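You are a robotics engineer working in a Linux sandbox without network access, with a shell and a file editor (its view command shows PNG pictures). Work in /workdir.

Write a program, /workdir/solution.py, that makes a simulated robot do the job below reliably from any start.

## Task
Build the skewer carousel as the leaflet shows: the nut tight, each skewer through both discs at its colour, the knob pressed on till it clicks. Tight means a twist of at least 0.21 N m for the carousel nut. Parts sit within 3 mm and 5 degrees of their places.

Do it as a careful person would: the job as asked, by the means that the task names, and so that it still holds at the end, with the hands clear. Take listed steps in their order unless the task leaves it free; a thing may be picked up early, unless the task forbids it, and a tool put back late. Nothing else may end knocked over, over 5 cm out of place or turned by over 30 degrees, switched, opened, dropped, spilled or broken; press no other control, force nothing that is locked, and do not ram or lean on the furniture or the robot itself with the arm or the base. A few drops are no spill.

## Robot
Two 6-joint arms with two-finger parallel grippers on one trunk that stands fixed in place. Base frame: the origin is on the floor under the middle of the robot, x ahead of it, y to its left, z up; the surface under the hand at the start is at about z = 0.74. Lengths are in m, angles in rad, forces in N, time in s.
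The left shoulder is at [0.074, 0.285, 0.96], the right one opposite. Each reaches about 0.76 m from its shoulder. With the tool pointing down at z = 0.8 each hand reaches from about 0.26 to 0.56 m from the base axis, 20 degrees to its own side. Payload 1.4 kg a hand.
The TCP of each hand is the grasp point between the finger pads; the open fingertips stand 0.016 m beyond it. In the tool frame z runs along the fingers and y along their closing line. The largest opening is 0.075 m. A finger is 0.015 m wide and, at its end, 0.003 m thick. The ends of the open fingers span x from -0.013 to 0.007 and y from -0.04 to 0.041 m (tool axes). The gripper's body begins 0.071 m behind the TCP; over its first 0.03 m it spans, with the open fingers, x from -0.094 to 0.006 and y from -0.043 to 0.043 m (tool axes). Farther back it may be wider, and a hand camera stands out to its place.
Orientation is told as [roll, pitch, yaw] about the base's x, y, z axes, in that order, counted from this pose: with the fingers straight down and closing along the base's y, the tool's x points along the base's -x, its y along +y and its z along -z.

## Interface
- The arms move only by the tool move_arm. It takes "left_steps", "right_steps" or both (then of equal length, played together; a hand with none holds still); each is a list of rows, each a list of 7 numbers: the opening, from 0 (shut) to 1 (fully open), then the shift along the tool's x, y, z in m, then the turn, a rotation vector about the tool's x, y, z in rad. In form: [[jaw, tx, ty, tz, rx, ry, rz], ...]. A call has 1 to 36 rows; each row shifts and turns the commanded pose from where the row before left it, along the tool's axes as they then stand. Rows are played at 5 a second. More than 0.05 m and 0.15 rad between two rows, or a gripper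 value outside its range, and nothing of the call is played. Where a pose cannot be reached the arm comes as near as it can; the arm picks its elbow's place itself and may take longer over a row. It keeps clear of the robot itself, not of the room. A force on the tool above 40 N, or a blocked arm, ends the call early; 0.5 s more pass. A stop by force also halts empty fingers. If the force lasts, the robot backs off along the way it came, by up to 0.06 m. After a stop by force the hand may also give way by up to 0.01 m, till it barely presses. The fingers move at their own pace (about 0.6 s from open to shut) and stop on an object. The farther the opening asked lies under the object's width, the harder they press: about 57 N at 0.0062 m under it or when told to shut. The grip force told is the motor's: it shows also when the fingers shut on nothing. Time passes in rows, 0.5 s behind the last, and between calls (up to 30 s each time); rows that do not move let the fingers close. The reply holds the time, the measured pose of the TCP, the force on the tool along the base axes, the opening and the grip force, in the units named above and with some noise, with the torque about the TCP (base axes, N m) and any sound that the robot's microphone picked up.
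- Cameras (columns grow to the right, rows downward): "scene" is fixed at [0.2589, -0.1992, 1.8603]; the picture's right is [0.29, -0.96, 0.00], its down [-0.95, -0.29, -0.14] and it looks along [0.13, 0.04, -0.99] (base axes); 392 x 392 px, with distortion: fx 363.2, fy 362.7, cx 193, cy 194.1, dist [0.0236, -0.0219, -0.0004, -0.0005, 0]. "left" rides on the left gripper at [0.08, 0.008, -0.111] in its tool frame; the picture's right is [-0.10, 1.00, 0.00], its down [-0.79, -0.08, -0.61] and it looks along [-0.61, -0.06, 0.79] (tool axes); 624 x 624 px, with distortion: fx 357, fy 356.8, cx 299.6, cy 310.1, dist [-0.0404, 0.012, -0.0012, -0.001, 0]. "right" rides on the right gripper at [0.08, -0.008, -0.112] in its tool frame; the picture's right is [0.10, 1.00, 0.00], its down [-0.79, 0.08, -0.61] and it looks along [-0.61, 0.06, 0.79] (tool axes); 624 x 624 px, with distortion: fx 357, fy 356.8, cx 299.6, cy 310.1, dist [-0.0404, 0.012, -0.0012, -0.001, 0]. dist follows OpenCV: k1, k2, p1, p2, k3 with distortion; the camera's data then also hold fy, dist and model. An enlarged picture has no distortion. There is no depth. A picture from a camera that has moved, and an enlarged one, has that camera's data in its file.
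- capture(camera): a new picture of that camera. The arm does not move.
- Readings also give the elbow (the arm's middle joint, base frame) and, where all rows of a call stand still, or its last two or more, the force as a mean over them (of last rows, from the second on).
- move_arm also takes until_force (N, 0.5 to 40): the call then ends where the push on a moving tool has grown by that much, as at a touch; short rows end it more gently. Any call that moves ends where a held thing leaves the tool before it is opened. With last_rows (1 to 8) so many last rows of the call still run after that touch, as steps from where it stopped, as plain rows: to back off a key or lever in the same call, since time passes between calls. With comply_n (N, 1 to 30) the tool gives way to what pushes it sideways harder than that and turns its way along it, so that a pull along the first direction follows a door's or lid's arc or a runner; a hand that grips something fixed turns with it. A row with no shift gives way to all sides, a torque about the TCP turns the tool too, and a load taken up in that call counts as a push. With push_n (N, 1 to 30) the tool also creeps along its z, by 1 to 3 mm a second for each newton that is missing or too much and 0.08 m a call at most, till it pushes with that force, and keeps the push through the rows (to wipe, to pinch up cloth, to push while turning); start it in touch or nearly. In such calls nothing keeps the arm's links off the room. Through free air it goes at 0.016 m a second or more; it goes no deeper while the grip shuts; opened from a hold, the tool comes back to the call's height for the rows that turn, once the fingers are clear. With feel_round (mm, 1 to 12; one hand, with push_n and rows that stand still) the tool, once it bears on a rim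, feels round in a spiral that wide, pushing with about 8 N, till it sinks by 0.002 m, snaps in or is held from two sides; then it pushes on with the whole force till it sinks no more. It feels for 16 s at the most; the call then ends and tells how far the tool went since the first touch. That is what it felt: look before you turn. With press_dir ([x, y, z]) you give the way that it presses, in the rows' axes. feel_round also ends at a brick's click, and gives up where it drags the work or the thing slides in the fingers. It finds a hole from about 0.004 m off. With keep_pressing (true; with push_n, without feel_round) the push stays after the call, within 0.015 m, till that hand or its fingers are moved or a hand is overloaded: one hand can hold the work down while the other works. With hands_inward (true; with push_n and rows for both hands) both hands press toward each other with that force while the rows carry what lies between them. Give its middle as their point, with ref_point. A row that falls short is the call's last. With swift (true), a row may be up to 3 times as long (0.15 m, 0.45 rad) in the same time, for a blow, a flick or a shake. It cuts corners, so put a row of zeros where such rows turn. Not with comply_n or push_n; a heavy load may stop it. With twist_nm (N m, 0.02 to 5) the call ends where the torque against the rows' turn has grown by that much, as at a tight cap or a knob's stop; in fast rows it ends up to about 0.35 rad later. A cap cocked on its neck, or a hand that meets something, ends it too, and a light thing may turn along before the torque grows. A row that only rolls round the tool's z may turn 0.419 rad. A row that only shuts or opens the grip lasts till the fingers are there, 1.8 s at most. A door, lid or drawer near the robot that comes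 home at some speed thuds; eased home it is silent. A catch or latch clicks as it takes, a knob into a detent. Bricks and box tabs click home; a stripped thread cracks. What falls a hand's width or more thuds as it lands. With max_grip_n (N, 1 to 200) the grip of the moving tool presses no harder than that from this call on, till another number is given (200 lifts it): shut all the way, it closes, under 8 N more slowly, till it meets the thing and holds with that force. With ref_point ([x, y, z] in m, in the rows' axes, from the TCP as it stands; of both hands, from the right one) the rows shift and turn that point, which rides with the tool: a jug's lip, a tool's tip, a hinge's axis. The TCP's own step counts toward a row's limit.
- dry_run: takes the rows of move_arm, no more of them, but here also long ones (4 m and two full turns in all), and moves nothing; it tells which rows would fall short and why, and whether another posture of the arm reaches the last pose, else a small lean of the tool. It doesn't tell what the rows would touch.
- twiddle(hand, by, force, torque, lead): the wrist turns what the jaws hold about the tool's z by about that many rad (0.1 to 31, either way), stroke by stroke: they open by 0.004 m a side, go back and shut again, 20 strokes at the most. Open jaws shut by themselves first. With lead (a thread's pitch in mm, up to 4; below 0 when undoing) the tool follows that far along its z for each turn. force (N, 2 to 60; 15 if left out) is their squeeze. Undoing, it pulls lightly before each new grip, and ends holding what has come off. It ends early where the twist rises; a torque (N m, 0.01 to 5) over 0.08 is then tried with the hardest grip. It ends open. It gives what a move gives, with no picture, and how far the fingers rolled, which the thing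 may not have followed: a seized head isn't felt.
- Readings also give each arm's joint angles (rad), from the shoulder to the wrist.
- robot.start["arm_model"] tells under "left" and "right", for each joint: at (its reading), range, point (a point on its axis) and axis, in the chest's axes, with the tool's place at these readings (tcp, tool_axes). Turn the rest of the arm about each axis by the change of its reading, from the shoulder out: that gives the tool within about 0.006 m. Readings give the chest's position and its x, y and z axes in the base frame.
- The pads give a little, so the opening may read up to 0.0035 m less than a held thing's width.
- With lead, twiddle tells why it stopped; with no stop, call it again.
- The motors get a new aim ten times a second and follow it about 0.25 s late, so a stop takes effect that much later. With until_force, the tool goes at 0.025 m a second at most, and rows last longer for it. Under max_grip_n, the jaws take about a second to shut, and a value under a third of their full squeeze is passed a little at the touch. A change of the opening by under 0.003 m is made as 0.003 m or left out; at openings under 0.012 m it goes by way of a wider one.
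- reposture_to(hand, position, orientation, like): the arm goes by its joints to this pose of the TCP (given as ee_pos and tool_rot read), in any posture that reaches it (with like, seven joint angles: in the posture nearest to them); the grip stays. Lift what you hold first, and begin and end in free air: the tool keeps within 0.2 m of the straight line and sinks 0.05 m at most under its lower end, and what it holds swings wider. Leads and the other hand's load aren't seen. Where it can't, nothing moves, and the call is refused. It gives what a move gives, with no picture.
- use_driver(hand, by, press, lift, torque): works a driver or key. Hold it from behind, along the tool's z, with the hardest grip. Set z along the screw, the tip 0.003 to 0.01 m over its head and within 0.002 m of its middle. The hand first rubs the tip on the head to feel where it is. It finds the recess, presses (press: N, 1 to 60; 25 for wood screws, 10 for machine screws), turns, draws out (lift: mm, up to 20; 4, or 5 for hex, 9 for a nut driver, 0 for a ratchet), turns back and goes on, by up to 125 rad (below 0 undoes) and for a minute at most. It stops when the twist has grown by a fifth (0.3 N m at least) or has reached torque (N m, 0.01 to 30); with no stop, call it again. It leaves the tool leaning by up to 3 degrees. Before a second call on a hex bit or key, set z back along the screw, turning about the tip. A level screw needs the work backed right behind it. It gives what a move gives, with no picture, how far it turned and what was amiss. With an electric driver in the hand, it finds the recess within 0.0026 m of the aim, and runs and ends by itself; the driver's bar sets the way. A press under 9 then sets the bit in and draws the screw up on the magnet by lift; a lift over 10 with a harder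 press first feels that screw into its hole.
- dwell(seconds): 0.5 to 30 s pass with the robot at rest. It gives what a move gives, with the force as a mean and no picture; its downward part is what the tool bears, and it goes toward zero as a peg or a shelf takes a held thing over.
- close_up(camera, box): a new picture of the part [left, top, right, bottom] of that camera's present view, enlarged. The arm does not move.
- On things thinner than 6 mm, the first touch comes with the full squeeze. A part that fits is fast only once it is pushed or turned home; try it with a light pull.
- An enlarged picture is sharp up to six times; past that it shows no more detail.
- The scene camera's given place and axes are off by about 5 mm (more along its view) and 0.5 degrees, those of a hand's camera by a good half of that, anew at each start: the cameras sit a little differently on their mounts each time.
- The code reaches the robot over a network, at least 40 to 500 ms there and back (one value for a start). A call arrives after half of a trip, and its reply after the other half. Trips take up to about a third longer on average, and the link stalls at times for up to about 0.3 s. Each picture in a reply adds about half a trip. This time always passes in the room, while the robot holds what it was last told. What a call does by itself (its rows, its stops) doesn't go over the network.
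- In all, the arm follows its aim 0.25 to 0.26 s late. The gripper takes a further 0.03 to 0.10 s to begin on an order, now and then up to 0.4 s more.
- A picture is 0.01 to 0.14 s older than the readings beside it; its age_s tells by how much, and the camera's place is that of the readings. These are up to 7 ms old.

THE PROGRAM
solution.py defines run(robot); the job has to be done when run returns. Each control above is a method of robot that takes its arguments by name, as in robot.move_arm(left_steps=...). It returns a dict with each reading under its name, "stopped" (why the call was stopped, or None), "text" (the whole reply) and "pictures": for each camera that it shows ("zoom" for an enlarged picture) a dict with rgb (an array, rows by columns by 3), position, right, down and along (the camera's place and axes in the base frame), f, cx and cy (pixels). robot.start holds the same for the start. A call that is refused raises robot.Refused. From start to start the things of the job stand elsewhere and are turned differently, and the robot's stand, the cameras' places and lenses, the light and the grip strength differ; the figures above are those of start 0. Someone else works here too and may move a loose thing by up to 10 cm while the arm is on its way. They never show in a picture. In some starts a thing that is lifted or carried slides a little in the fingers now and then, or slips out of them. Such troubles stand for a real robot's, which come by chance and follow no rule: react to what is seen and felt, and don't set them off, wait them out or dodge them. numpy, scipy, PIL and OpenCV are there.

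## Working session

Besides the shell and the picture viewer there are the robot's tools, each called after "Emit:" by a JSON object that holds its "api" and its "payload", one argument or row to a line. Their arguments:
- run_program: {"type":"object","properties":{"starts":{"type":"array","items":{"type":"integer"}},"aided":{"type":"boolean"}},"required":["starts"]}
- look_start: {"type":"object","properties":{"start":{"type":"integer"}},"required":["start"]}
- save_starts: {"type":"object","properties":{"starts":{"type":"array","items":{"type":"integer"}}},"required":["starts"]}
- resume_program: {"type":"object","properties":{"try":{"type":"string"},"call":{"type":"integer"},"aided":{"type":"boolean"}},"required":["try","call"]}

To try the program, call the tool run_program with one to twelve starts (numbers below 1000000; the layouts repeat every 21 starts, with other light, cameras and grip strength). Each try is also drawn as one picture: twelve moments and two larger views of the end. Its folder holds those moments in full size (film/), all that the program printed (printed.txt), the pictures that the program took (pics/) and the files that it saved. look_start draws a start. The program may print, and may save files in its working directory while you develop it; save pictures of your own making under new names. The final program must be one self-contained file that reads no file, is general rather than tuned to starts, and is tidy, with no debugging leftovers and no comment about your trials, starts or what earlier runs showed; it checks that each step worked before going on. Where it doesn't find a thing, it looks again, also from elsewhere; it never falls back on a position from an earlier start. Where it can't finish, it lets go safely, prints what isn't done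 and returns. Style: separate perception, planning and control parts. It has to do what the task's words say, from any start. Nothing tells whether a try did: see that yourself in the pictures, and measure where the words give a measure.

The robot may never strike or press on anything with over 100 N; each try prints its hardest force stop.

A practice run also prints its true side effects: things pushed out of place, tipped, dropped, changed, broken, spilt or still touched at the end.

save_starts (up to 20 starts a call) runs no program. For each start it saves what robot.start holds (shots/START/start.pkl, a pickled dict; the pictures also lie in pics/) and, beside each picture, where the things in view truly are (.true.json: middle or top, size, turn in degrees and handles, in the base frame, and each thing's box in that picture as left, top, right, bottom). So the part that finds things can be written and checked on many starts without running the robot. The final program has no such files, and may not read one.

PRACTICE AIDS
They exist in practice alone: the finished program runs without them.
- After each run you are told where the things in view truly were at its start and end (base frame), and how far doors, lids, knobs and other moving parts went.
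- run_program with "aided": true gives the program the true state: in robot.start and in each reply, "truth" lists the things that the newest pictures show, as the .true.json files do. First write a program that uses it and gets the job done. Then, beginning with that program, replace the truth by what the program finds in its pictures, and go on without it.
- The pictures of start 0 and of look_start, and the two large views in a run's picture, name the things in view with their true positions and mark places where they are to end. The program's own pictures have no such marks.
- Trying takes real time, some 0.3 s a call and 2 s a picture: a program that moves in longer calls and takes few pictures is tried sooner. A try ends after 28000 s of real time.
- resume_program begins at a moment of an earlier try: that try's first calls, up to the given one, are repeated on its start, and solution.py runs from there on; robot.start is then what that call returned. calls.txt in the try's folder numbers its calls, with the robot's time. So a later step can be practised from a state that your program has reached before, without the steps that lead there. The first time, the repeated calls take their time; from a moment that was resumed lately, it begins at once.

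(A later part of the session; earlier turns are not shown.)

```bash
cd /workdir; cat src/h_plan.py
```

```text
# ======================================================================================
# Planning: room for the hand, viewpoints, grasps and routes
# ======================================================================================

HOVER = 60 * MM
RETREAT = shift(z=-45 * MM)


def jaw_room(part):
    """The opening with which the fingers pass a part."""
    return 2 * part.band[0] + 14 * MM


def grasps(part):
    """Tool poses, in the part's frame, that have its axis across the pads; and what each shallow one costs."""
    _, bottom, top = part.band
    poses, costs = [], []
    for lean in np.arange(-60 if part.flat else -175, 61 if part.flat else 181, 5) * DEG:
        sine, cosine = math.sin(lean), math.cos(lean)
        drop = 5 * MM * abs(cosine) + max(4.5 * MM * sine, -9 * MM * sine)
        for rise in (0, 2.5 * MM, 5 * MM):
            depth = min(top - bottom - 2.2 * MM - drop, 12 * MM) - rise
            if depth > 0.5 * MM:
                T = tool_pose((top - depth if cosine > -0.01 else bottom + depth) * UP, 0, lean) @ pose(p=-PAD)
                poses += [pose(rot_z(yaw * DEG)) @ T for yaw in range(0, 360, 10)]
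                costs += [rise / (3 * MM)] * 36
    return np.array(poses), np.array(costs)


def raised(poses, lifts):
    """Each pose at each of these heights above itself, along a new axis."""
    return np.array([shift(z=lift) for lift in lifts]) @ np.asarray(poses)[..., None, :, :]


def backed(poses, lifts):
    """The same, but square to the closing line, so that the open fingers stay beside what is between them."""
    closing = np.asarray(poses)[..., :3, 1]
    run = raised(poses, np.zeros(len(lifts)))
    run[..., :3, 3] += unit(UP - closing * closing[..., 2:])[..., None, :] * np.array(lifts)[:, None]
    return run


def hand_points(poses, opening):
    """Points that fill the hand at these poses, and the room that each of them needs."""
    centres, radii = hand_balls(opening)
    need = radii + np.interp(-centres[:, 2], [-0.01, 0.02, 0.07], [1 * MM, 3 * MM, 6 * MM])
    return centres @ np.swapaxes(poses[..., :3, :3], -1, -2) + poses[..., None, :3, 3], need


def cheapest(bounds, exact, batch=40):
    """Index and cost of the cheapest choice, or None; exact(indices) is asked only where the bounds leave hope."""
    order = np.argsort(bounds)[:np.isfinite(bounds).sum()]
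    choice, least = None, np.inf
    for first in range(0, len(order), batch):
        indices = order[first:first + batch]
        if bounds[indices[0]] > least - 0.5:
            break
        costs = exact(indices)
        if costs.min() < least:
            choice, least = indices[costs.argmin()], costs.min()
    return choice, least


class Gate:
    """A height at which a part may be stopped on its way down, and the step in which to feel for the way."""

    OFFSETS = np.array([(0, 0), (0, 0), (1, 0), (-1, 0), (0, 1), (0, -1), (1, 1), (-1, 1), (-1, -1), (1, -1),
                        (2, 0), (-2, 0)])

    def __init__(self, height, force, aside=0.0, yaw=0.0):
        self.height, self.force, self.aside, self.yaw = height, force, aside, yaw

    def corrections(self, hold):
        """Errors that the hold may have, the likeliest first. A long part swings about the pads."""
        if self.yaw:
            return [pose(rot_z(k * self.yaw)) for k in (0, 1, -1, 2, -2, 3, -3, 0)]
        closing, pad = hold[1, :3], apply(inverse(hold), PAD)
        offsets = self.aside * self.OFFSETS @ [np.cross(closing, UP), closing]
        if norm(pad) < 0.07:
            return [pose(p=offset) for offset in offsets]
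        return [pose(turn_onto(-pad, offset - pad), pad) @ pose(p=-pad) for offset in offsets]


class Destination:
    """Where a part is to go: down the z axis of a place on the foot.

    deep: how low the hand has to bring it at the least. lean: how the fingers had best lean there.
    approached: whether the part has been brought over it since it was last looked for there.
    """

    def __init__(self, part, foot, place=np.eye(4)):
        self.part, self.foot, self.place, self.approached = part, foot, place, False
        if part in SKEWERS:
            self.gates = [Gate(UPPER_HOLES, 6, aside=2 * MM), Gate(LOWER_HOLES, 6, aside=3 * MM)]
            self.deep, self.lean = part.seat + 6 * MM, 30 * DEG
        elif part.square:
            self.gates = [Gate(STUD_TOP, 6, aside=2.5 * MM), Gate(BAR_TOP, 12, yaw=3 * DEG)]
            self.deep = max(part.seat, 0.141 - part.shape.height)
            self.lean = (50 if part.seat < LOWER_HOLES else 38) * DEG
        else:
            self.gates = [Gate(STUD_TOP, 6, aside=1.2 * MM)]
            self.deep, self.lean = max(part.seat, THREAD_TOP), 25 * DEG
        self.entry = self.gates[0].height
        self.hover = self.entry + 22 * MM
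        self.detail = apply(place, ring(0.02, self.entry, 4)) if part in SKEWERS else FOOT.detail

    def runs(self, tools):
        """The tool poses that put the part in, for each grasp and each turn of the part."""
        goals = self.foot.T @ self.place @ self.part.turns
        run = raised(goals @ tools[:, None], (self.deep, self.entry + 4 * MM, self.hover))
        return np.concatenate([run, run[..., :1, :, :] @ RETREAT], -3)

    def costs(self, runs):
        tool = runs[..., 0, :, :]
        return np.abs(np.arctan2(-tool[..., 2, 0], -tool[..., 2, 2]) - self.lean) / (12 * DEG)


def skewer_place(hole, lower_yaw):
    """The line through one of the eight upper holes and its mate in a lower disc that is turned a little."""
    upper = rot_z(hole * QUARTER / 2) @ [HOLE_CIRCLE, 0, UPPER_HOLES]
    lower = rot_z(hole * QUARTER / 2 + lower_yaw) @ [HOLE_CIRCLE, 0, LOWER_HOLES]
    return pose(turn_onto(UP, upper - lower), upper) @ shift(z=-UPPER_HOLES)


def handy_spot(world, foot, bases):
    """Where to slide the foot so that both arms can work on it; None if it is as well where it stands."""
    here = foot.T[:3, 3]
    steps = np.array([(x, y, 0) for x in np.arange(-0.26, 0.08, 0.01) for y in np.arange(-0.16, 0.16, 0.01)])
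    corners = np.vstack([apply(T, body.corners) for body, T in world.fixtures] + [here - [0.05, 0, 0]])
    steps = steps[here[0] + steps[:, 0] >= max(0.35, corners[:, 0].min() + 0.05)]

    def cost(spots):
        far = norm(spots[..., None, :2] - bases[:, :2], axis=-1)
        return np.maximum(far - 0.45, 0).sum(-1) + 0.1 * norm(spots - here, axis=-1)

    def passable(indices):
        ways = np.linspace(0, 1, 9)[:, None] * steps[indices, None]
        room = world.distance(here + ways[:, :, None] + ring(FOOT.shape.radius, 4 * MM, 36), skip=foot).min(-1)
        return np.where(room.min(1) >= np.minimum(room[:, 0] - MM, 8 * MM), 100 * cost(here + steps[indices]), np.inf)

    choice, least = cheapest(100 * cost(here + steps), passable)
    return upright(here + steps[choice], yaw_of(foot.T)) if least < 100 * (cost(here) - 0.025) else None


def free_spots(world, part):
    """Upright poses on the boards at which the part has room."""
    spots = np.array([(x, y, BOARD) for x, y in itertools.product(*(np.arange(*span, 0.03) for span in WORK_AREA.T))])
    borne = world.distance(spots[:, None] + ring(part.shape.radius + 0.01, -4 * MM, 8)).max(1) < 0
    clear = world.distance(spots + 0.01 * UP, fixtures=False) > part.shape.radius + 0.03
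    return [upright(spot) for spot in spots[borne & clear]]


class Planner:
    """Plans for one arm among the things of the map."""

    TRAVEL_ROOM = 12 * MM

    def __init__(self, world, side):
        self.world, self.calibration = world, world.calibrations[side]
        self.linkage = self.calibration.linkage
        self.outward = np.sign(self.linkage.base[1])
        self.solids, self.least_margin, self.least_room = [], 0.07, 0.0

    def beside(self, solids):
        """This planner, minding these solids too."""
        other = copy.copy(self)
        other.solids = solids
        return other

    def lenient(self):
        """This planner without its reserves, for a plan that is already under way."""
        other = copy.copy(self)
        other.least_margin, other.least_room = 0.01, -1.5 * MM
        return other

    def from_robot(self, X):
        """Distance of points from the robot's stand, its mast and the bases of both arms."""
        stand = corner_distance(X[..., 0] - 0.155, X[..., 2] - 0.865)
        base = np.hypot(X[..., 0] - self.linkage.base[0], np.abs(X[..., 1]) - abs(self.linkage.base[1]))
        return np.min([stand, norm(X[..., :2], axis=-1) - 0.1, corner_distance(base - 0.065, X[..., 2] - 1.0)], 0)

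    def room(self, q, opening, load=None):
        """For each set of joint angles, the room that hand, forearm and load have beyond what they need."""
        T, joints, _ = self.linkage.frames(q)
        X, need = hand_points(T, opening)
        if load is not None:
            X = np.concatenate([X, load @ np.swapaxes(T[:, :3, :3], 1, 2) + T[:, None, :3, 3]], 1)
            need = np.r_[need, np.zeros(len(load))]
        room = (self.from_robot(X) - need).min(1)
        arm = np.array([[0, 0, 1], [0, 1, 0], [0.2, 0.8, 0], [0.4, 0.6, 0], [0.7, 0.3, 0]]) @ joints[:, 2:5]
        X, need = np.concatenate([X, arm], 1), np.r_[need, np.full(5, 0.05)]
        room = np.minimum(room, (X[..., 2] - self.world.floor - need).min(1))
        for body, P in self.world.bodies() + self.solids:
            near = (gap(T, P) < 0.42) & (room > -0.02)
            if near.any():
                room[near] = np.minimum(room[near], (body.distance(apply(inverse(P), X[near])) - need).min(1))
        return room - self.least_room

    def strain(self, runs):
        """Cost of how near each run of poses takes the joints to their ends; infinite beyond them."""
        q = self.linkage.joints(runs)
        margin = self.linkage.margin(q).min(-1)
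        cost = np.maximum(0, 1 - margin / 0.35) ** 2 * 2 + 0.25 * (q[..., 0, 4:] ** 2).sum(-1)
        return np.where(margin > self.least_margin, cost, np.inf)

    def crowding(self, runs, opening):
        """Cost of how near each run of poses takes the hand to things; infinite where it would touch."""
        cost = np.zeros(len(runs))
        for q in np.swapaxes(self.linkage.joints(runs), 0, 1):
            live = np.isfinite(cost)
            if live.any():
                room = self.room(q[live], opening)
                cost[live] += np.where(room > 0, np.maximum(0, 1 - room / (5 * MM)), np.inf) / runs.shape[1]
        return 2 * cost

    def costs(self, runs, opening):
        cost = self.strain(runs)
        live = np.isfinite(cost)
        cost[live] += self.crowding(runs[live], opening)
        return cost

    def best(self, cost, runs, opening):
        """Index of the cheapest run, and its cost; None where there is none."""
        cost = cost + self.strain(runs)
        return cheapest(cost, lambda k: cost[k] + self.crowding(runs[k], opening))

    def rest(self):
        return self.linkage.tool([self.outward * 1.35, -0.15, 1.75, 1.45, 0, 0])

    def outlooks(self, attempt):
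        """Poses from which the camera sees the arm's half of the work area; others at each attempt."""
        aside = (0, -0.25, 0.2)[attempt % 3]
        return [tool_pose(self.linkage.base * [1, 1, 0] + rot_z(self.outward * (swing + aside)) @ [far, 0, high],
                          self.outward * (0.6 * swing - aside), lean * DEG)
                for swing, far, high, lean in ((0.3, 0.25, 1.03, 5), (0.2, 0.34, 1.08, 25),
                                               (-0.5, 0.36, 1.08, 25), (-0.6, 0.3, 1.03, 5))]

    def viewpoint(self, target, bearing, opening, distance=0.21):
        """A pose from which the camera sees a point, turned by about bearing from the arm's own direction."""
        grid = np.array(list(itertools.product(bearing + np.arange(-2, 3) * 15 * DEG, np.arange(5, 40, 10) * DEG,
                                               np.array([14, 22]) * DEG, distance + np.arange(8) * 0.03)))
        poses, costs = [], []
        for yaw, lean, aside, far in grid:
            T = tool_pose((0, 0, 0), heading(target - self.linkage.base) + yaw, lean)
            T[:3, 3] = target - apply(T @ self.calibration.lens, far * np.array([0, -math.sin(aside), math.cos(aside)]))
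            poses.append(T)
            costs.append(abs(yaw - bearing) / (12 * DEG) + abs(lean - 20 * DEG) / (25 * DEG) + far / 0.05)
        poses = np.array(poses)
        eyes = (poses @ self.calibration.lens)[:, :3, 3]
        sights = target + (eyes - target)[:, None] * np.linspace(0.3, 1, 25)[:, None]
        blocked = self.world.distance(sights).min(1) < 8 * MM
        choice, cost = self.best(np.array(costs) + 4 * blocked, raised(poses, (0, -self.TRAVEL_ROOM)), opening)
        return (None if choice is None else poses[choice]), cost

    def placings(self, destination, tools, exact=True):
        """Costs of putting a part in its place, for each grasp and each turn of the part."""
        runs = destination.runs(tools)
        return destination.costs(runs) + (self.costs(runs, jaw_room(destination.part)) if exact else self.strain(runs))

    def pick(self, thing, destination=None):
        """The best grasp by which a thing can be taken and then put in its place, and its cost."""
        tools, cost = grasps(thing.part)
        runs = backed(thing.T @ tools, (0, 0.012, 0.025, HOVER))
        cost = cost + self.strain(runs) + 8 * runs[:, 0, 2, 1] ** 2
        tools, runs, cost = (array[np.isfinite(cost)] for array in (tools, runs, cost))

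        def onward(indices, exact):
            return 0.0 if destination is None else self.placings(destination, tools[indices], exact).min(1)

        def total(indices):
            costs = cost[indices] + self.crowding(runs[indices], jaw_room(thing.part))
            live = np.isfinite(costs)
            costs[live] += onward(indices[live], True)
            return costs

        choice, least = cheapest(cost + onward(slice(None), False), total, 16)
        return (None if choice is None else tools[choice]), least

    def release_height(self, destination, tool):
        """How low a part can be brought; tool is the pose that would have it at height zero."""
        heights = np.r_[np.arange(destination.deep, destination.part.seat, -2 * MM), destination.part.seat]
        poses = raised(tool, heights)
        free = np.isfinite(self.costs(np.stack([poses, poses @ RETREAT], 1), jaw_room(destination.part)))
        return heights[max(0, np.argmin(np.r_[free, False]) - 1)]

    def setting_down(self, part, hold, origin):
        """A tool pose that has the held part back where it came from, or else upright on a free spot."""
        spots = np.array([origin] + free_spots(self.world, part))
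        tools = (spots[:, None] @ part.turns).reshape(-1, 4, 4) @ inverse(hold)
        cost = np.repeat(np.r_[0, np.full(len(spots) - 1, 5.0)], len(part.turns))
        choice, _ = self.best(cost, backed(tools, (0, 0.02, HOVER)), jaw_room(part))
        return None if choice is None else tools[choice]

    def hauling(self, foot, goal, opening):
        """A grasp on the foot's shaft by which it can be slid to the goal, and its cost."""
        grid = list(itertools.product(np.arange(0.09, 0.175, 0.01), range(4), np.arange(25, 61, 5) * DEG))
        tools = np.array([tool_pose(z * UP, k * QUARTER, lean) @ pose(p=-PAD * [1, 0, 0.3]) for z, k, lean in grid])
        runs = np.stack([tools, tools @ RETREAT], 1)
        cost = np.array(grid)[:, 0] / 0.02 + self.costs(goal @ runs, opening)
        choice, cost = self.best(cost, foot.T @ runs, opening)
        return (None if choice is None else tools[choice]), cost

    def sweep(self, nut):
        """The grasp from which a nut at this pose can be turned far clockwise; how far, and the cost."""
        tools, shallow = grasps(NUT)
        tools = tools[shallow == 0]
        runs = np.concatenate([raised(nut @ tools, (0, THREAD_TOP - NUT.seat)), (nut @ tools @ RETREAT)[:, None]], 1)
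        lean = np.arctan2(-tools[:, 2, 0], -tools[:, 2, 2])
        cost = (self.costs(runs, jaw_room(NUT)) + np.abs(lean - 20 * DEG) / (15 * DEG)).reshape(-1, 36)
        steps = np.arange(17)
        means = np.cumsum([np.roll(cost, k, 1).ravel() for k in steps], 0) / (steps[:, None] + 1)
        totals = (means + 100 / np.maximum(steps[:, None], 1))[4:]
        count, choice = np.unravel_index(totals.argmin(), totals.shape)
        return tools[choice], (count + 4) * 10 * DEG, totals.min()

    def meeting(self, giver, part, hold, destination):
        """How to take a part over from the other arm, given its planner: that arm's pose and this one's grasp."""
        opening, back = jaw_room(part), np.array([shift(z=-d) for d in (0, 0.02, HOVER)])
        tools, cost = grasps(part)
        solids = hand_blocks(opening) + hand_blocks(2 * part.band[0]) + WRIST_AND_CAMERA
        for batch in np.array_split(np.arange(len(tools)), 20):
            X, need = hand_points(hold @ tools[batch], opening)
            room = np.min([(solid.distance(X) - need).min(1) for solid in solids], 0)
            cost[batch] += np.where(room > 0, 2 * np.maximum(0, 1 - room / (8 * MM)), np.inf)
        live = np.flatnonzero(np.isfinite(cost))
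        cost[live] += self.placings(destination, tools[live], exact=False).min(1)
        order = np.argsort(cost)[:min(np.isfinite(cost).sum(), 120)]
        tools = tools[order]
        cost = cost[order] + self.placings(destination, tools).min(1)
        offers = np.array([tool_pose(p, -giver.outward * yaw * DEG, lean * DEG) @ pose(rot_z(roll * DEG))
                           for p in itertools.product((0.3, 0.38), (-0.05, 0.05), (1.02, 1.09))
                           for yaw in range(0, 101, 20) for lean in range(30, 121, 15) for roll in range(-90, 91, 30)])
        effort = giver.strain(offers[:, None] @ back)
        offers, effort = offers[np.isfinite(effort)], effort[np.isfinite(effort)]
        runs = ((offers @ hold)[:, None] @ tools).reshape(-1, 1, 4, 4) @ back
        bounds = (effort[:, None] + cost).ravel() + self.strain(runs)

        def total(k):
            offer = offers[k[0] // len(tools)]
            arm = arm_solids(giver.linkage, giver.linkage.joints(offer), opening)
            return (bounds[k] + self.beside(arm).crowding(runs[k], opening)
                    + giver.crowding((offer @ back)[None], opening))

        choice, _ = cheapest(np.where(bounds < bounds.min(initial=np.inf) + 4, bounds, np.inf), total, 1)
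        return (None, None) if choice is None else (offers[choice // len(tools)], tools[choice % len(tools)])

    def leg(self, a, b, step=0.012):
        """Joint angles from a to b, so dense that no point of the hand moves by much more than step."""
        reach = np.array([0.55, 0.55, 0.4, 0.25, 0.2, 0.12])
        return np.linspace(a, b, 2 + int(norm((b - a) * reach) / step))

    def waypoints(self, start, goal):
        """Poses above and behind both ends of a route, and near the arm's base."""
        found, base = [], self.linkage.base * [1, 1, 0]
        for T in self.linkage.tool(np.array([start, goal])):
            out = unit((T[:3, 3] - base) * [1, 1, 0])
            found += [pose(p=up * UP - back * out) @ T for up, back in ((0.04, 0), (0.1, 0), (0.03, 0.07), (0.1, 0.1))]
            found.append(T @ shift(z=-0.06))
            lean = np.clip(tilt_of(T @ pose(FINGERS_DOWN)), 20 * DEG, 50 * DEG)
            found += [tool_pose(base + far * out + high * UP, heading(out), lean)
                      for far, high in ((0.27, 0.93), (0.3, 1.02), (0.42, 1.0), (0.33, 1.1))]
        q = self.linkage.joints(np.array(found))
        return q[self.linkage.margin(q) > self.least_margin]

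    def route(self, start, goal, opening, load=None):
        """Joint angles to pass on the shortest free way from start to goal, or None."""
        nodes = np.vstack([start, goal, self.waypoints(start, goal)])
        room = np.minimum(self.room(nodes, opening, load) - 1 * MM, self.TRAVEL_ROOM)
        lengths = 0.3 * norm(nodes[:, None] - nodes, axis=2) + 0.05
        cramped = np.r_[False, False, room[2:] < min(self.TRAVEL_ROOM, room[:2].max())]
        lengths[cramped], lengths[:, cramped] = 0, 0
        free = set()
        while True:
            before = dijkstra(lengths, indices=1, return_predecessors=True)[1]
            if before[0] < 0:
                return None
            way = [0]
            while way[-1] != 1:
                way.append(before[way[-1]])
            for a, b in zip(way, way[1:]):
                if (a, b) not in free:
                    leg = self.leg(nodes[a], nodes[b])
                    rise = np.arange(len(leg)) * 1.5 * MM
                    need = np.minimum(self.TRAVEL_ROOM, np.minimum(room[a] + rise, room[b] + rise[::-1]))
                    if (self.room(leg, opening, load) < need).any():
                        lengths[a, b] = lengths[b, a] = 0
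                        break
                    free.add((a, b))
            else:
                return nodes[way]
```

```bash
cd /workdir; cat src/l_job.py src/j_scout.py dev/dbg.py dev/tr.sh
```

```text
# ======================================================================================
# The job
# ======================================================================================

class Job:
    """The leaflet's steps; each is checked, and tried again where it went wrong."""

    ATTEMPTS = 7

    def __init__(self, robot):
        self.robot, self.world = robot, Map(robot.start)
        self.hands = left, right = [Hand(robot, side, self.world) for side in ('left', 'right')]
        left.partner, right.partner = right, left
        self.foot = Thing(FOOT, level=TABLE)
        self.eyes = Eyes(robot, self.world)
        self.scout = Scout(self.world, self.eyes, self.hands, self.foot)
        self.handling = Handling(self.world, self.eyes, self.hands)
        self.destination, self.lower_yaw, self.done = None, 0.0, 0

    def steps(self):
        return ([('find the parts', self.survey)]
                + [(f'put the {part.name} on', self.install, part) for part in STACK + [NUT]]
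                + [('tighten the nut', self.tighten), ('find the holes', self.find_holes)]
                + [(f'put {part.name} {k + 1} in', self.install, part) for part in SKEWERS for k in range(4)]
                + [('press the knob on', self.install, KNOB)])

    def survey(self):
        self.world.floor = BOARD + STUD_TOP
        for hand in self.hands:
            hand.rest()
            self.eyes.check_fingers(hand)
        self.scout.find([FOOT] + KIT)
        self.scout.need(FOOT)

    def fetch_foot(self):
        """Makes sure that the foot is in the map, and within easy reach of both arms."""
        self.scout.need(FOOT)
        if self.handling.holder is None:
            goal = handy_spot(self.world, self.foot, np.array([hand.linkage.base for hand in self.hands]))
            if goal is not None:
                self.handling.haul(self.foot, goal)

    def place_for(self, part):
        """The shaft; or, for a skewer, the farthest free hole of its colour."""
        if part not in SKEWERS:
            return np.eye(4)
        places = [skewer_place(hole, self.lower_yaw) for hole in range(SKEWERS.index(part), 8, 2)]
        free = [P for P in places if all(norm((P - T)[:2, 3]) > 0.02 for _, T in self.foot.riders)]
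        return max(free, key=lambda P: (self.foot.T @ P)[0, 3])

    def inspect(self, part, place, rise, hand=None):
        """Where a part sits on the foot, as seen by this hand or else from two other sides; None if not there."""
        for bearing in ([None] if hand else []) + [-30 * DEG, 30 * DEG]:
            if bearing is not None:
                middle = apply(self.foot.T @ place, UP * (rise + part.shape.height) / 2)
                hand = self.scout.face(middle, bearing, distance=0.24)
            self.handling.sight(hand, self.foot, 8 * MM)
            T = self.eyes.look_at_rider(hand, self.foot, part, place, min(rise, 8 * MM) if bearing is None else rise)
            if T is not None:
                return T
        return None

    def confirm(self, destination, hand=None):
        """Looks whether the part has gone to its place, and enters in the map where it is."""
        part, riders = destination.part, self.foot.riders
        home = THREAD_TOP if part is NUT else part.seat
        self.foot.set_riders(riders + [(part, destination.place @ shift(z=home))])
        try:
            T = self.inspect(part, destination.place @ shift(z=home), destination.entry - home, hand)
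        finally:
            self.foot.set_riders(riders)
        destination.approached = False
        if T is None:
            raise Trouble(f'the {part.name} is not at its place')
        height = difference(destination.place, T)[2]
        if height > home + (8 if part is NUT else 2.5) * MM:
            self.world.things.append(Thing(part, self.foot.T @ T))
            raise Trouble(f'the {part.name} sits too high')
        self.foot.set_riders(riders + [(part, destination.place @ shift(z=height if part is NUT else home))])

    def install(self, part):
        handling, hand = self.handling, None
        self.fetch_foot()
        destination = self.destination = self.destination or Destination(part, self.foot, self.place_for(part))
        if handling.holder is not None or not destination.approached:
            hand = handling.holder or handling.pick_up(self.scout.need(part), destination)
            if not handling.aim(hand, destination):
                hand = handling.hand_over(hand, destination)
                if not handling.aim(hand, destination):
                    raise Trouble(f'the {part.name} sits badly in the fingers')
            handling.put_in(hand, destination)
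            if part is KNOB:
                handling.press(hand)
            handling.leave(hand, jaw_room(part))
        self.confirm(destination, hand)
        self.destination = None

    def measure_nut(self, hand=None):
        """Finds how high the nut sits."""
        T = self.inspect(NUT, shift(z=NUT.seat), THREAD_TOP + 8 * MM - NUT.seat, hand)
        if T is None:
            raise Trouble('the nut is not seen on the shaft')
        self.foot.set_riders(self.foot.riders[:-1] + [(NUT, shift(z=T[2, 3]))])
        return T[2, 3]

    def tighten(self):
        self.fetch_foot()
        seat = self.foot.T @ shift(z=NUT.seat)
        grasp, span, cost, hand = min(((*hand.planner.sweep(seat), hand) for hand in self.hands), key=lambda o: o[2])
        if np.isinf(cost):
            raise Trouble('no hand can turn the nut')
        print('sweep', hand.side, 'span %.0f lean %.0f cost %.1f' % (span / DEG, math.atan2(-grasp[2, 0], -grasp[2, 2]) / DEG, cost))  # DEBUG
        hand.opening = jaw_room(NUT)
        hand.travel(seat @ pose(rot_z(-span / 2)) @ grasp @ RETREAT)
        seen = self.handling.sight(hand, self.foot, 8 * MM, FOOT.detail)
        T = self.eyes.look_at_rider(hand, self.foot, NUT, shift(z=NUT.seat), THREAD_TOP + 8 * MM - NUT.seat)
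        screwing = Screwing(hand, seen, grasp, span, (self.foot.riders[-1][1] if T is None else T)[2, 3])
        hand.settle(screwing.tool(span / 2) @ shift(z=-0.025), within=1.5 * MM)
        hand.glide(screwing.tool(span / 2))
        try:
            screwing.swing_back()
            twist = screwing.run()
        finally:
            self.foot.set_riders(self.foot.riders[:-1] + [(NUT, shift(z=screwing.height))])
            self.world.loosen(self.foot, None, 2 * MM, 3 * DEG)
        self.handling.leave(hand, jaw_room(NUT))
        if self.measure_nut(hand) > NUT.seat + 2.5 * MM:
            raise Trouble('the nut binds above its seat')
        print(f'The nut is tight: {twist:.2f} N m.')

    def find_holes(self):
        """Measures how the lower disc is turned against the upper one."""
        self.scout.need(FOOT)
        T = self.inspect(SILVER_DISC, shift(z=SILVER_DISC.seat), 0.0)
        self.lower_yaw = 0.0 if T is None else yaw_of(T)

    def attempt(self, name, step, *arguments):
        """Tells whether the step could be done."""
        for k in range(self.ATTEMPTS):
            try:
                if k:
                    self.handling.come_free()
                if k in (3, 5) and self.handling.holder is not None:
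                    self.destination.approached = False
                    self.handling.put_down(self.handling.holder)
                step(*arguments)
                return True
            except (Trouble, self.robot.Refused) as trouble:
                print(f'Trouble at "{name}": {trouble}')
                failed(self)  # DEBUG
        return False

    def withdraw(self):
        """Sets down what is still held and takes both hands away."""
        if self.handling.holder is not None:
            self.handling.put_down(self.handling.holder)
        for hand in sorted(self.hands, key=lambda hand: -gap(hand.pose, hand.planner.rest())):
            hand.rest()

    def run(self):
        steps = self.steps()
        while self.done < len(steps) and self.attempt(*steps[self.done]):
            self.done += 1
            progress(self, steps[self.done - 1][0])  # DEBUG
        if self.done < len(steps):
            self.attempt('come free', self.handling.come_free)
        self.attempt('withdraw', self.withdraw)
        left = [step[0] for step in steps[self.done:]]
        print('Not done: ' + '; '.join(left) if left else 'The carousel is built.')


def run(robot):
    Job(robot).run()


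# ======================================================================================
# Control: moving the cameras to find things
# ======================================================================================

class Scout:
    """Finds the missing things of the job and enters them in the map."""

    ROUNDS, HINTS_TRIED = 3, 4
    BEARINGS = [(-32, 32), (45, -10), (-45, 10)]

    def __init__(self, world, eyes, hands, foot):
        self.world, self.eyes, self.hands, self.foot = world, eyes, hands, foot
        self.missing, self.glances, self.views, self.in_vain, self.rounds = [], [], None, [], 0

    def take_stock(self):
        lacking = list(KIT)
        for part in ([thing.part for thing in self.world.things] + [part for part, _ in self.foot.riders]
                     + [hand.load for hand in self.hands]):
            if part in lacking:
                lacking.remove(part)
        self.missing = [self.foot] * (self.foot not in self.world.things) + [Thing(part) for part in lacking]

    def face(self, target, bearing, hands=None, distance=0.21):
        """Brings the camera that suits best before a point, and returns its hand."""
        choices = [(*hand.planner.viewpoint(target, bearing, hand.reading('finger_gap'), distance), hand)
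                   for hand in hands or [hand for hand in self.hands if hand.load is None]]
        T, _, hand = min(choices, key=lambda c: c[1] + 10 * norm(target - c[2].linkage.base))
        if T is None:
            raise Trouble('no viewpoint')
        hand.travel(T)
        return hand

    def look_around(self):
        self.glances, self.views = [], None
        for hand in sorted(self.hands, key=lambda hand: -gap(hand.pose, hand.planner.rest())):
            for T in hand.planner.outlooks(self.rounds):
                hand.travel(T)
                self.glances.append(self.eyes.glance(hand))
        self.rounds += 1

    def look_near(self, place):
        self.glances, self.views, hands = [], None, None
        for bearing in (-30 * DEG, 0, 30 * DEG):
            hands = [self.face(np.r_[place[:2], BOARD], bearing, hands, 0.3)]
            self.glances.append(self.eyes.glance(hands[0]))

    def overviews(self):
        if self.views is None:
            self.views = [Overview(picture, self.eyes.camera(picture)) for picture in self.glances]
        return self.views

    def hints(self, thing):
        """Poses at which the thing may be, and their ranks; a foot that carries things shows by the topmost flat one."""
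        top, level = thing.part, TABLE if thing.part is FOOT else BOARD - 2 * MM
        for rider, T in thing.riders:
            top, level = (rider, TABLE + T[2, 3]) if rider.flat else (top, level)
        poses, ranks = likely_places(top, self.overviews(), level)
        if thing.part is FOOT:
            poses[:, :3, :3], poses[:, 2, 3] = rot_z(yaw_of(thing.T)), TABLE
        if thing.part in self.world.traces:
            ranks = ranks + 0.25 * (norm((poses[:, :3, 3] - self.world.traces[thing.part])[:, :2], axis=1) < 0.15)
        return poses, ranks

    def examine(self, kin, hint, bearings):
        """Looks from two sides at a place. Returns which of the kindred things is there, with its views."""
        part = kin[0].part
        slack = 0.035 if part.flat else 0.012 if part in SKEWERS else 0.018
        distance = 0.19 + 1.1 * part.shape.radius + 0.3 * part.shape.height
        poses = {thing: rest_poses(thing.part, hint) for thing in kin}
        hand = self.face(apply(hint, part.middle), bearings[0] * DEG, distance=distance)
        first = self.eyes.picture(hand, np.vstack([apply(T, part.points) for T in poses[kin[0]]]), slack)
        trials = [(thing, fit) for thing in kin for fit in self.eyes.recognise(first, thing, poses[thing], slack)[:3]]
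        debug(self.eyes, [first], *max(((t.shape.plain(), f, 'first ' + t.part.name) for t, f in trials), key=lambda x: x[1].score))  # DEBUG
        trials = [(thing, fit, self.eyes.camera(first) @ fit.T) for thing, fit in trials if fit.score > Eyes.SEEN]
        if not trials:
            return None, []
        thing, _, T = max(trials, key=lambda trial: trial[1].merit)
        self.face(apply(T, thing.part.middle), bearings[1] * DEG, [hand], distance)
        second = self.eyes.picture(hand, apply(T, thing.part.points), 0.7 * slack)
        keep('examine', part.name, hint, [first, second], self.eyes)  # DEBUG
        pairs = [(thing, fit, self.eyes.recognise(second, thing, [T], 0.7 * slack)[0]) for thing, fit, T in trials]
        thing, *fits = max(pairs, key=lambda pair: pair[1].merit * pair[2].merit)
        print('   pairs', ' | '.join('%s %d %.2f %.2f' % (t.part.name, tilt_of(self.eyes.camera(first) @ a.T) / DEG, a.score, b.score) for t, a, b in pairs))  # DEBUG
        views = list(zip((first, second), fits))
        return (thing, views) if self.eyes.believable(thing, views) else (None, [])

    def enter(self, thing, views):
        fits = self.eyes.turned(thing, views)
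        thing.T = self.eyes.camera(views[0][0]) @ fits[0].T
        thing.memory = thing.T, spread(0.1, 1.0)
        self.world.things.append(thing)
        self.missing.remove(thing)
        for (picture, _), fit in zip(views, fits):
            self.eyes.note(thing, picture, fit)
            debug(self.eyes, [picture], thing.shape, fit, 'found ' + thing.part.name)  # DEBUG

    def study(self, thing):
        """More views of a large thing, which also tell the arms' errors."""
        hand = next(hand for hand in self.hands if hand.side == thing.sightings[-1].side)
        views = [(hand, 0)] + [(hand.partner, a) for a in (0, -32, 32) if thing.part is FOOT]
        for hand, bearing in views:
            self.face(apply(thing.T, thing.part.middle), bearing * DEG, [hand], 0.3 if thing.part is FOOT else 0.22)
            self.eyes.look(hand, thing, 0.035, thing.part.detail if bearing == 0 else ())
        self.views = None

    def search(self, thing):
        """Tries the likeliest places that the latest glances show; one that was tried in vain ranks lower."""
        part = thing.part
        others = [other for pair in LOOK_ALIKES if part in pair for other in pair if other is not part]
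        kin = [thing] + [next((t for t in self.missing if t.part is other), Thing(other)) for other in others]
        poses, ranks = self.hints(thing)
        cores = poses[:, :3, :3] @ part.core + poses[:, :3, 3]
        for _ in range(self.HINTS_TRIED):
            free = self.world.distance(cores, fixtures=False) > min(0.6 * part.shape.radius, 10 * MM)
            if thing not in self.missing or not free.any():
                return
            spots = np.reshape([spot for other, spot in self.in_vain if other is part], (-1, 3))
            tries = (norm(cores[:, None] - spots, axis=2) < 25 * MM).sum(1)
            k = np.where(free, ranks - 0.25 * tries, -np.inf).argmax()
            self.in_vain.append((part, cores[k]))
            found, views = self.examine(kin, poses[k], self.BEARINGS[tries[k] % 3])
            if found in self.missing:
                self.in_vain.pop()
                self.enter(found, views)

    def find(self, wanted):
        """Searches for all that is missing, and again from elsewhere while one of the wanted parts is."""
        self.take_stock()
        try:
            for round_ in range(self.ROUNDS):
                if not any(thing.part in wanted for thing in self.missing):
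                    break
                near = round_ != 1 and wanted[0] in self.world.traces
                things = [thing for thing in self.missing if thing.part is wanted[0] or not near]
                for k, thing in enumerate(things):
                    self.world.floor = BOARD + 5 * MM + max([t.shape.height for t in self.missing] + [0.04])
                    if k == 0:
                        self.look_near(self.world.traces[wanted[0]]) if near else self.look_around()
                    if thing in self.missing:
                        self.search(thing)
                        if thing.part.flat and thing not in self.missing:
                            self.study(thing)
        finally:
            self.world.floor = TABLE
        if not self.world.fixtures:
            racked = [thing for thing in self.world.things if thing.part in SKEWERS and tilt_of(thing.T) < 0.2]
            self.world.fixtures = find_boards(self.overviews()) + ([rack_under(racked)] if len(racked) > 1 else [])
        self.views = None

    def need(self, part):
        """The things of this kind that stand about; searches if the map has none."""
        if not any(thing.part is part for thing in self.world.things):
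            self.find([part])
        things = [thing for thing in self.world.things if thing.part is part]
        if not things:
            raise Trouble(f'no {part.name} is to be seen')
        return things
import sys,pickle,os,time,traceback,builtins; sys.path.insert(0,'/workdir/dev')
from viz import *
np.set_printoptions(precision=1,suppress=True,linewidth=200)
_n=[0]; _seen={}; _t0=time.time(); _log=[None]; STOP_AT=None; MAX_FAILS=12; _fails=[0]
def print(*a):
    if __name__=='__main__' and not os.path.exists('solution.py') or os.getcwd()=='/workdir': return builtins.print(*a)
    if _log[0] is None: _log[0]=open('log.txt','w')
    builtins.print(*a,file=_log[0],flush=True)
def truths(L,name): return [t for t in L if name.split()[-1] in t['name'] and name.split()[0] in t['name']]
def debug(eyes,pictures,shape,fit,label,change=None):
    picture=pictures[0]; _n[0]+=1; W=eyes.camera(picture)@fit.T; mid=apply(W,[0,0,shape.height/2]); s=''
    T=truths(picture.truth,label.split(' ',1)[1])
    if T:
        t=min(T,key=lambda t:norm(mid-t['centre'])); s='err %s yaw %.1f true tilt %d'%((mid-t['centre'])*1000,wrap(yaw_of(W)/DEG-t['yaw'],90),t['tilt'])
    else: s='at %s'%(mid*1000)
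    if change is not None: s+=' change %s %s'%(change[:3]*1000,change[3:]/DEG)
    print('  [%d c%d %s] %s %.2f tilt %.1f %s'%(_n[0],getattr(eyes.robot,'n',0),picture.side[0],label,fit.score,tilt_of(W)/DEG,s))
    ims=[]
    for picture in pictures:
        im=bright(picture.rgb); scr=[(b,inverse(eyes.world.calibrations[picture.side].lens)) for b in hand_blocks(picture.opening)]
        draw(im,Outline(picture,shape,fit.T,scr,pitch=11).pixels); ims.append(im)
    im=ims[0]
    if len(ims)>1: im[:260,-260:]=cv2.resize(ims[1],(260,260),interpolation=cv2.INTER_AREA)
    cv2.putText(im,'%d %s %.2f'%(_n[0],label,fit.score),(5,615),0,.9,(0,255,255),2)
    os.makedirs('dbg',exist_ok=True); cv2.imwrite('dbg/%03d.jpg'%_n[0],im)
    if not label.startswith(('first','found')): pickle.dump((label,shape.__dict__|{'covers':[]},fit.T,[{k:v for k,v in slim(p,eyes).items() if k not in('clear',)}|{'rgb':cv2.imencode('.jpg',p.rgb,[1,96])[1]} for p in pictures]),open('dbg/%03d.pkl'%_n[0],'wb'))
def trace(hand,label,goal):
    p=apply(hand.pose,PAD)-apply(goal,PAD); r=hand.reply
    print('    c%d %s %s off %s rot %.1f F %s Mz %.2f gap %.1f%s'%(hand.robot.n,hand.side[0],label,p*1000,norm(difference(goal,hand.pose)[3:])/DEG,np.array(hand.reading('ft_force')),hand.reading('ft_torque')[2],hand.reading('finger_gap')*1000,' STOP' if r['stopped'] else ''))
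def progress(job,name):
    print('DONE',job.done,name,'call',job.robot.n,'t=%.0f real %.0f'%(max(h.reply['clock'] for h in job.hands),time.time()-_t0))
    if job.done==1: pickle.dump(([slim(p,job.eyes) for p in job.scout.glances],list(_seen.values())),open('glances.pkl','wb'))
    job.scout.glances=[]; job.scout.views=None
    checkpoint(job.robot,job.done,job)
    if job.done==STOP_AT: raise Stop
class Stop(Exception): pass
def failed(job):
    print('   at call',job.robot.n,' < '.join(f.name for f in traceback.extract_tb(sys.exc_info()[2])[::-1])); _fails[0]+=1
    if _fails[0]>=MAX_FAILS: raise Stop
def slim(p,eyes):
    d={k:v for k,v in p.__dict__.items() if k not in('_tones','partner','load')}; d['guess']=eyes.camera(p); d['lens']=eyes.world.calibrations[p.side].lens; return d
def keep(kind,name,hint,pictures,eyes):
    if name in('knob','nut'): os.makedirs('keep',exist_ok=True); pickle.dump((name,hint,[slim(p,eyes) for p in pictures]),open('keep/%s_%03d.pkl'%(kind,_n[0]),'wb'))
class Counted:
    def __init__(s,robot,n=0): s._r=robot; s.n=n; s.start=robot.start; s.Refused=robot.Refused
    def __getattr__(s,name):
        f=getattr(s._r,name)
        def call(**kw):
            s.n+=1; r=f(**kw)
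            for t in r.get('truth',[]): _seen[t['name'] if 'skewer' not in t['name'] or 'disc' in t['name'] else (t['name'],round(t['centre'][0],2))]=t
            if r.get('heard'): print('   HEARD',r['heard'],'at call',s.n,'t=%.0f'%r['clock'])
            L=[l for l in r.get('text','').split('\n') if l and not l.startswith(('left_','right_','left joints','right joints','chest','clock','truth','heard','stops so far')) and 'as was asked' not in l and 'torque grew' not in l]
            if L and name not in('close_up','capture'): print('   TEXT call',s.n,' | '.join(L)[:300])
            return r
        return call
def _named(): return {v.name:v for v in globals().values() if isinstance(v,Part)}
def checkpoint(robot,name,state):
    class P(pickle.Pickler):
        def persistent_id(s,o):
            if isinstance(o,Counted): return ('robot',)
            if isinstance(o,Part): return ('part',o.name)
            if isinstance(o,Overview): return ('none',)
            if isinstance(o,Shape):
                for p in _named().values():
                    if p.shape is o: return ('shape',p.name)
                    if p.shown is o: return ('shown',p.name)
            if isinstance(o,type) and globals().get(o.__name__) is o: return ('class',o.__name__)
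        def reducer_override(s,o):
            if isinstance(o,Picture): o._tones={}
            return NotImplemented
    for h in state.hands: h.reply={k:v for k,v in h.reply.items() if k!='pictures'}
    P(open('cp_%s.pkl'%name,'wb')).dump((robot.n,state))
def restore(robot,run,name):
    robot=Counted(robot) if robot else None
    class U(pickle.Unpickler):
        def persistent_load(s,p): return robot if p[0]=='robot' else None if p[0]=='none' else _named()[p[1]] if p[0]=='part' else getattr(_named()[p[1]],p[0]) if p[0] in('shape','shown') else globals()[p[1]]
    n,state=U(open(rundir(run)+'/cp_%s.pkl'%name,'rb')).load()
    if robot: robot.n=n
    state.foot.set_riders(state.foot.riders)
    return state
RESUME=None
def run(robot):
    job=restore(robot,*RESUME) if RESUME else Job(Counted(robot))
    try: job.run()
    except Stop: print('STOPPED')
    except Exception: print(traceback.format_exc())
    builtins.print('steps done',job.done,'fails',_fails[0],'calls',job.robot.n,'real %.0f cpu %.0f MB %.0f'%(time.time()-_t0,time.process_time(),__import__('resource').getrusage(0).ru_maxrss/1000))
for d in /workdir/runs/$1*; do echo "== $(basename $d) $(tail -1 $d/printed.txt) blocks $(grep -c BLOCKED $d/log.txt)"; grep -A1 "Trouble\|HEARD\|TEXT\|Traceback\|HANDOVER" $d/log.txt | grep "Trouble\|at call\|HEARD\|TEXT\|Traceback\|HANDOVER" | cut -c1-${2:-170} | uniq; done
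```

```bash
cd /workdir; ls runs/033_start43 | head -30; grep -n "stop" runs/033_start43/calls.txt | head -20 | cut -c1-400; sed -n 1,12p runs/033_start43/calls.txt | cut -c1-300; cat src/e_map.py
```

```text
calls.txt
cp_1.pkl
cp_10.pkl
cp_2.pkl
cp_3.pkl
cp_4.pkl
cp_5.pkl
cp_6.pkl
cp_7.pkl
cp_8.pkl
cp_9.pkl
dbg
film
film.png
glances.pkl
keep
log.txt
pics
printed.txt
solution.py
1 7.9 s move_arm
2 8.2 s close_up
3 14.8 s move_arm
4 15.1 s close_up
5 19.6 s move_arm
6 19.9 s close_up
7 21.8 s move_arm
8 22.1 s close_up
9 25.6 s move_arm
10 25.9 s close_up
11 27.7 s move_arm
12 27.9 s close_up


# ======================================================================================
# Perception: the map of things, and the errors of the arms, estimated together
# ======================================================================================

def read_pose(reply, side):
    return pose(Rotation.from_euler('xyz', reply[side + '_tool_rot']).as_matrix() @ FINGERS_DOWN,
                reply[side + '_ee_pos'])


class Calibration:
    """What the readings of one arm miss: offset, sag and play of each joint, and the camera's seat."""

    SIGMAS = np.repeat([1.5 * DEG, 0.04, 0.12 * DEG, 3 * MM, 0.5 * DEG], [6, 6, 6, 3, 3])
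    HAND_MIDDLE = (-0.04, 0, -0.1)

    def __init__(self, start, side):
        self.linkage = Linkage(start, side)
        self.view = Picture(start['pictures'][side])
        self.mount = inverse(read_pose(start, side)) @ self.view.camera
        self.errors = np.zeros(24)

    @property
    def lens(self):
        """The camera's pose in the tool frame."""
        return self.mount @ twist(self.errors[18:])

    def terms(self, q, sense):
        T, points, axes = self.linkage.frames(q)
        lever = (axes * np.cross(apply(T, self.HAND_MIDDLE) - points, -UP)).sum(1)
        return np.hstack([np.eye(6), np.diag(lever), np.diag(sense)])

    def correction(self, q, sense):
        """What to add to the joints' readings; sense tells which way each joint last moved."""
        return self.terms(q, sense) @ self.errors[:18]

    def camera(self, q, sense):
        """The camera's pose, and how each error moves it (in its own axes)."""
        terms = self.terms(q, sense)
        T, points, axes = self.linkage.frames(q + terms @ self.errors[:18])
        C = T @ self.lens
        rates = np.c_[np.cross(axes, C[:3, 3] - points) @ C[:3, :3], axes @ C[:3, :3]].T
        return C, np.c_[rates @ terms, np.eye(6)]


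class Thing:
    """A part at a pose. level: the height it is known to stand upright on. riders: parts set on it."""

    def __init__(self, part, T=np.eye(4), level=None):
        self.part, self.shape, self.T, self.level = part, part.shown, T, level
        self.sightings, self.riders = [], []
        self.memory = T, spread(0.1, 1.0)

    def bodies(self):
        return [(self.part, self.T)] + [(part, self.T @ T) for part, T in self.riders]

    def set_riders(self, riders):
        """Once the square bar is covered, the black disc's holes show how the whole is turned."""
        self.riders, self.shape = riders, copy.copy(self.part.shown)
        self.shape.covers = [(part.shape, T) for part, T in riders if part in SKEWERS]
        for part, T in riders:
            if part not in SKEWERS:
                self.shape = self.shape.topped(part.shape, T[2, 3], part is BLACK_DISC is not riders[-1][0])

    def priors(self):
        if self.level is None:
            return [self.memory]
        standing = upright([*self.T[:2, 3], self.level], yaw_of(self.T))
        return [self.memory, (standing, spread([1e3, 1e3, 0.3 * MM], 0.15 * DEG, 1e3))]


class Sighting:
    """A thing's fitted pose in a picture of a hand's camera."""

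    def __init__(self, picture, fit, shape):
        self.side, self.q, self.sense, self.T = picture.side, picture.q, picture.sense, fit.T
        ray = np.r_[inverse(fit.T)[:3, 3], 0, 0, 0]
        size = max(shape.radius, shape.height / 2)
        self.covariance = fit.covariance + np.outer(ray, ray) * (0.08 * MM / size) ** 2


class Map:
    """Least squares over the errors of both arms (24 each) and the pose of each thing.

    fixtures: the boards and the rack, as (solid, pose). floor: the height under which something may be
    that has not been found yet. traces: where each part that has left the map was last.
    """

    COLUMNS = {'left': slice(0, 24), 'right': slice(24, 48)}
    JOINT_NOISE = 0.08 * DEG

    def __init__(self, start):
        self.calibrations = {side: Calibration(start, side) for side in self.COLUMNS}
        self.things, self.fixtures, self.floor, self.traces = [], [], TABLE, {}
        self.known = np.diag(np.tile(Calibration.SIGMAS, 2) ** -2.0)
        self.known_pull = np.zeros(48)

    @property
    def errors(self):
        return np.concatenate([c.errors for c in self.calibrations.values()])

    def bodies(self, skip=None, fixtures=True):
        return self.fixtures * fixtures + [body for thing in self.things if thing is not skip for body in thing.bodies()]

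    def distance(self, points, fixtures=True, skip=None):
        """Distance of points from the nearest thing or fixture."""
        distances = [body.distance(apply(inverse(T), points)) for body, T in self.bodies(skip, fixtures)]
        return np.min(distances + [np.ones(np.shape(points)[:-1])], 0)

    def compare(self, thing, sighting):
        """Miss of the sighting, its rates of change, and the share of it that the arm's model can't tell."""
        camera, rates = self.calibrations[sighting.side].camera(sighting.q, sighting.sense)
        expected = inverse(camera) @ thing.T
        rates = carry(expected) @ rates
        J = np.c_[np.zeros((6, 48)), np.eye(6)]
        J[:, self.COLUMNS[sighting.side]] = -rates
        noise = rates[:, :6] @ rates[:, :6].T * self.JOINT_NOISE ** 2
        return difference(sighting.T, expected), J, noise + np.linalg.inv(spread(0.3 * MM, 0.1 * DEG))

    def equations(self, thing):
        """The thing's normal equations for the arms' errors alone, and how its pose follows from them."""
        H, g = np.zeros((54, 54)), np.zeros(54)
        for anchor, information in thing.priors():
            H[48:, 48:] += information
            g[48:] += information @ difference(anchor, thing.T)
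        for sighting in thing.sightings:
            miss, J, noise = self.compare(thing, sighting)
            W = np.linalg.inv(noise + sighting.covariance)
            W /= 1 + miss @ W @ miss / 30
            H += J.T @ W @ J
            g += J.T @ W @ miss
        follow = np.linalg.solve(H[48:, 48:], np.c_[H[48:, :48], g[48:]])
        reduced = np.c_[H[:48, :48], g[:48]] - H[:48, 48:] @ follow
        return reduced[:, :48], reduced[:, 48], follow

    def solve(self, rounds=3):
        things = [t for t in self.things if t.sightings]
        for _ in range(rounds):
            blocks = [self.equations(t) for t in things]
            H = self.known + sum(b[0] for b in blocks)
            step = -np.linalg.solve(H, self.known @ self.errors - self.known_pull + sum(b[1] for b in blocks))
            for side, columns in self.COLUMNS.items():
                self.calibrations[side].errors += step[columns]
            for thing, (_, _, follow) in zip(things, blocks):
                thing.T = thing.T @ twist(-follow @ np.r_[step, 1])

    def learn_seat(self, side, fit):
        """Takes in where the camera saw its own fingers."""
        lens = self.calibrations[side].lens
        J = np.zeros((6, 48))
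        J[:, self.COLUMNS[side]][:, 18:] = -carry(inverse(lens))
        W = np.linalg.inv(fit.covariance + np.linalg.inv(spread(0.4 * MM, 1.0 * DEG)))
        self.known += J.T @ W @ J
        self.known_pull += J.T @ W @ (J @ self.errors - difference(fit.T, inverse(lens)))

    def loosen(self, thing, T=None, shift_sigma=0.1, turn_sigma=1.0):
        """The thing may have moved: its sightings stay only as what they tell about the arms."""
        H, g, _ = self.equations(thing)
        self.known += H
        self.known_pull += H @ self.errors - g
        thing.T = thing.T if T is None else T
        thing.sightings, thing.memory = [], (thing.T, spread(shift_sigma, turn_sigma))

    def remove(self, thing):
        self.loosen(thing)
        self.things.remove(thing)
        self.traces[thing.part] = thing.T[:3, 3]

    def as_seen(self, thing):
        """The thing's pose with the arm's momentary error put on it, for a move from where it was last seen."""
        sighting = thing.sightings[-1]
        miss, _, noise = self.compare(thing, sighting)
        return thing.T @ twist(-noise @ np.linalg.solve(noise + sighting.covariance, miss))
```

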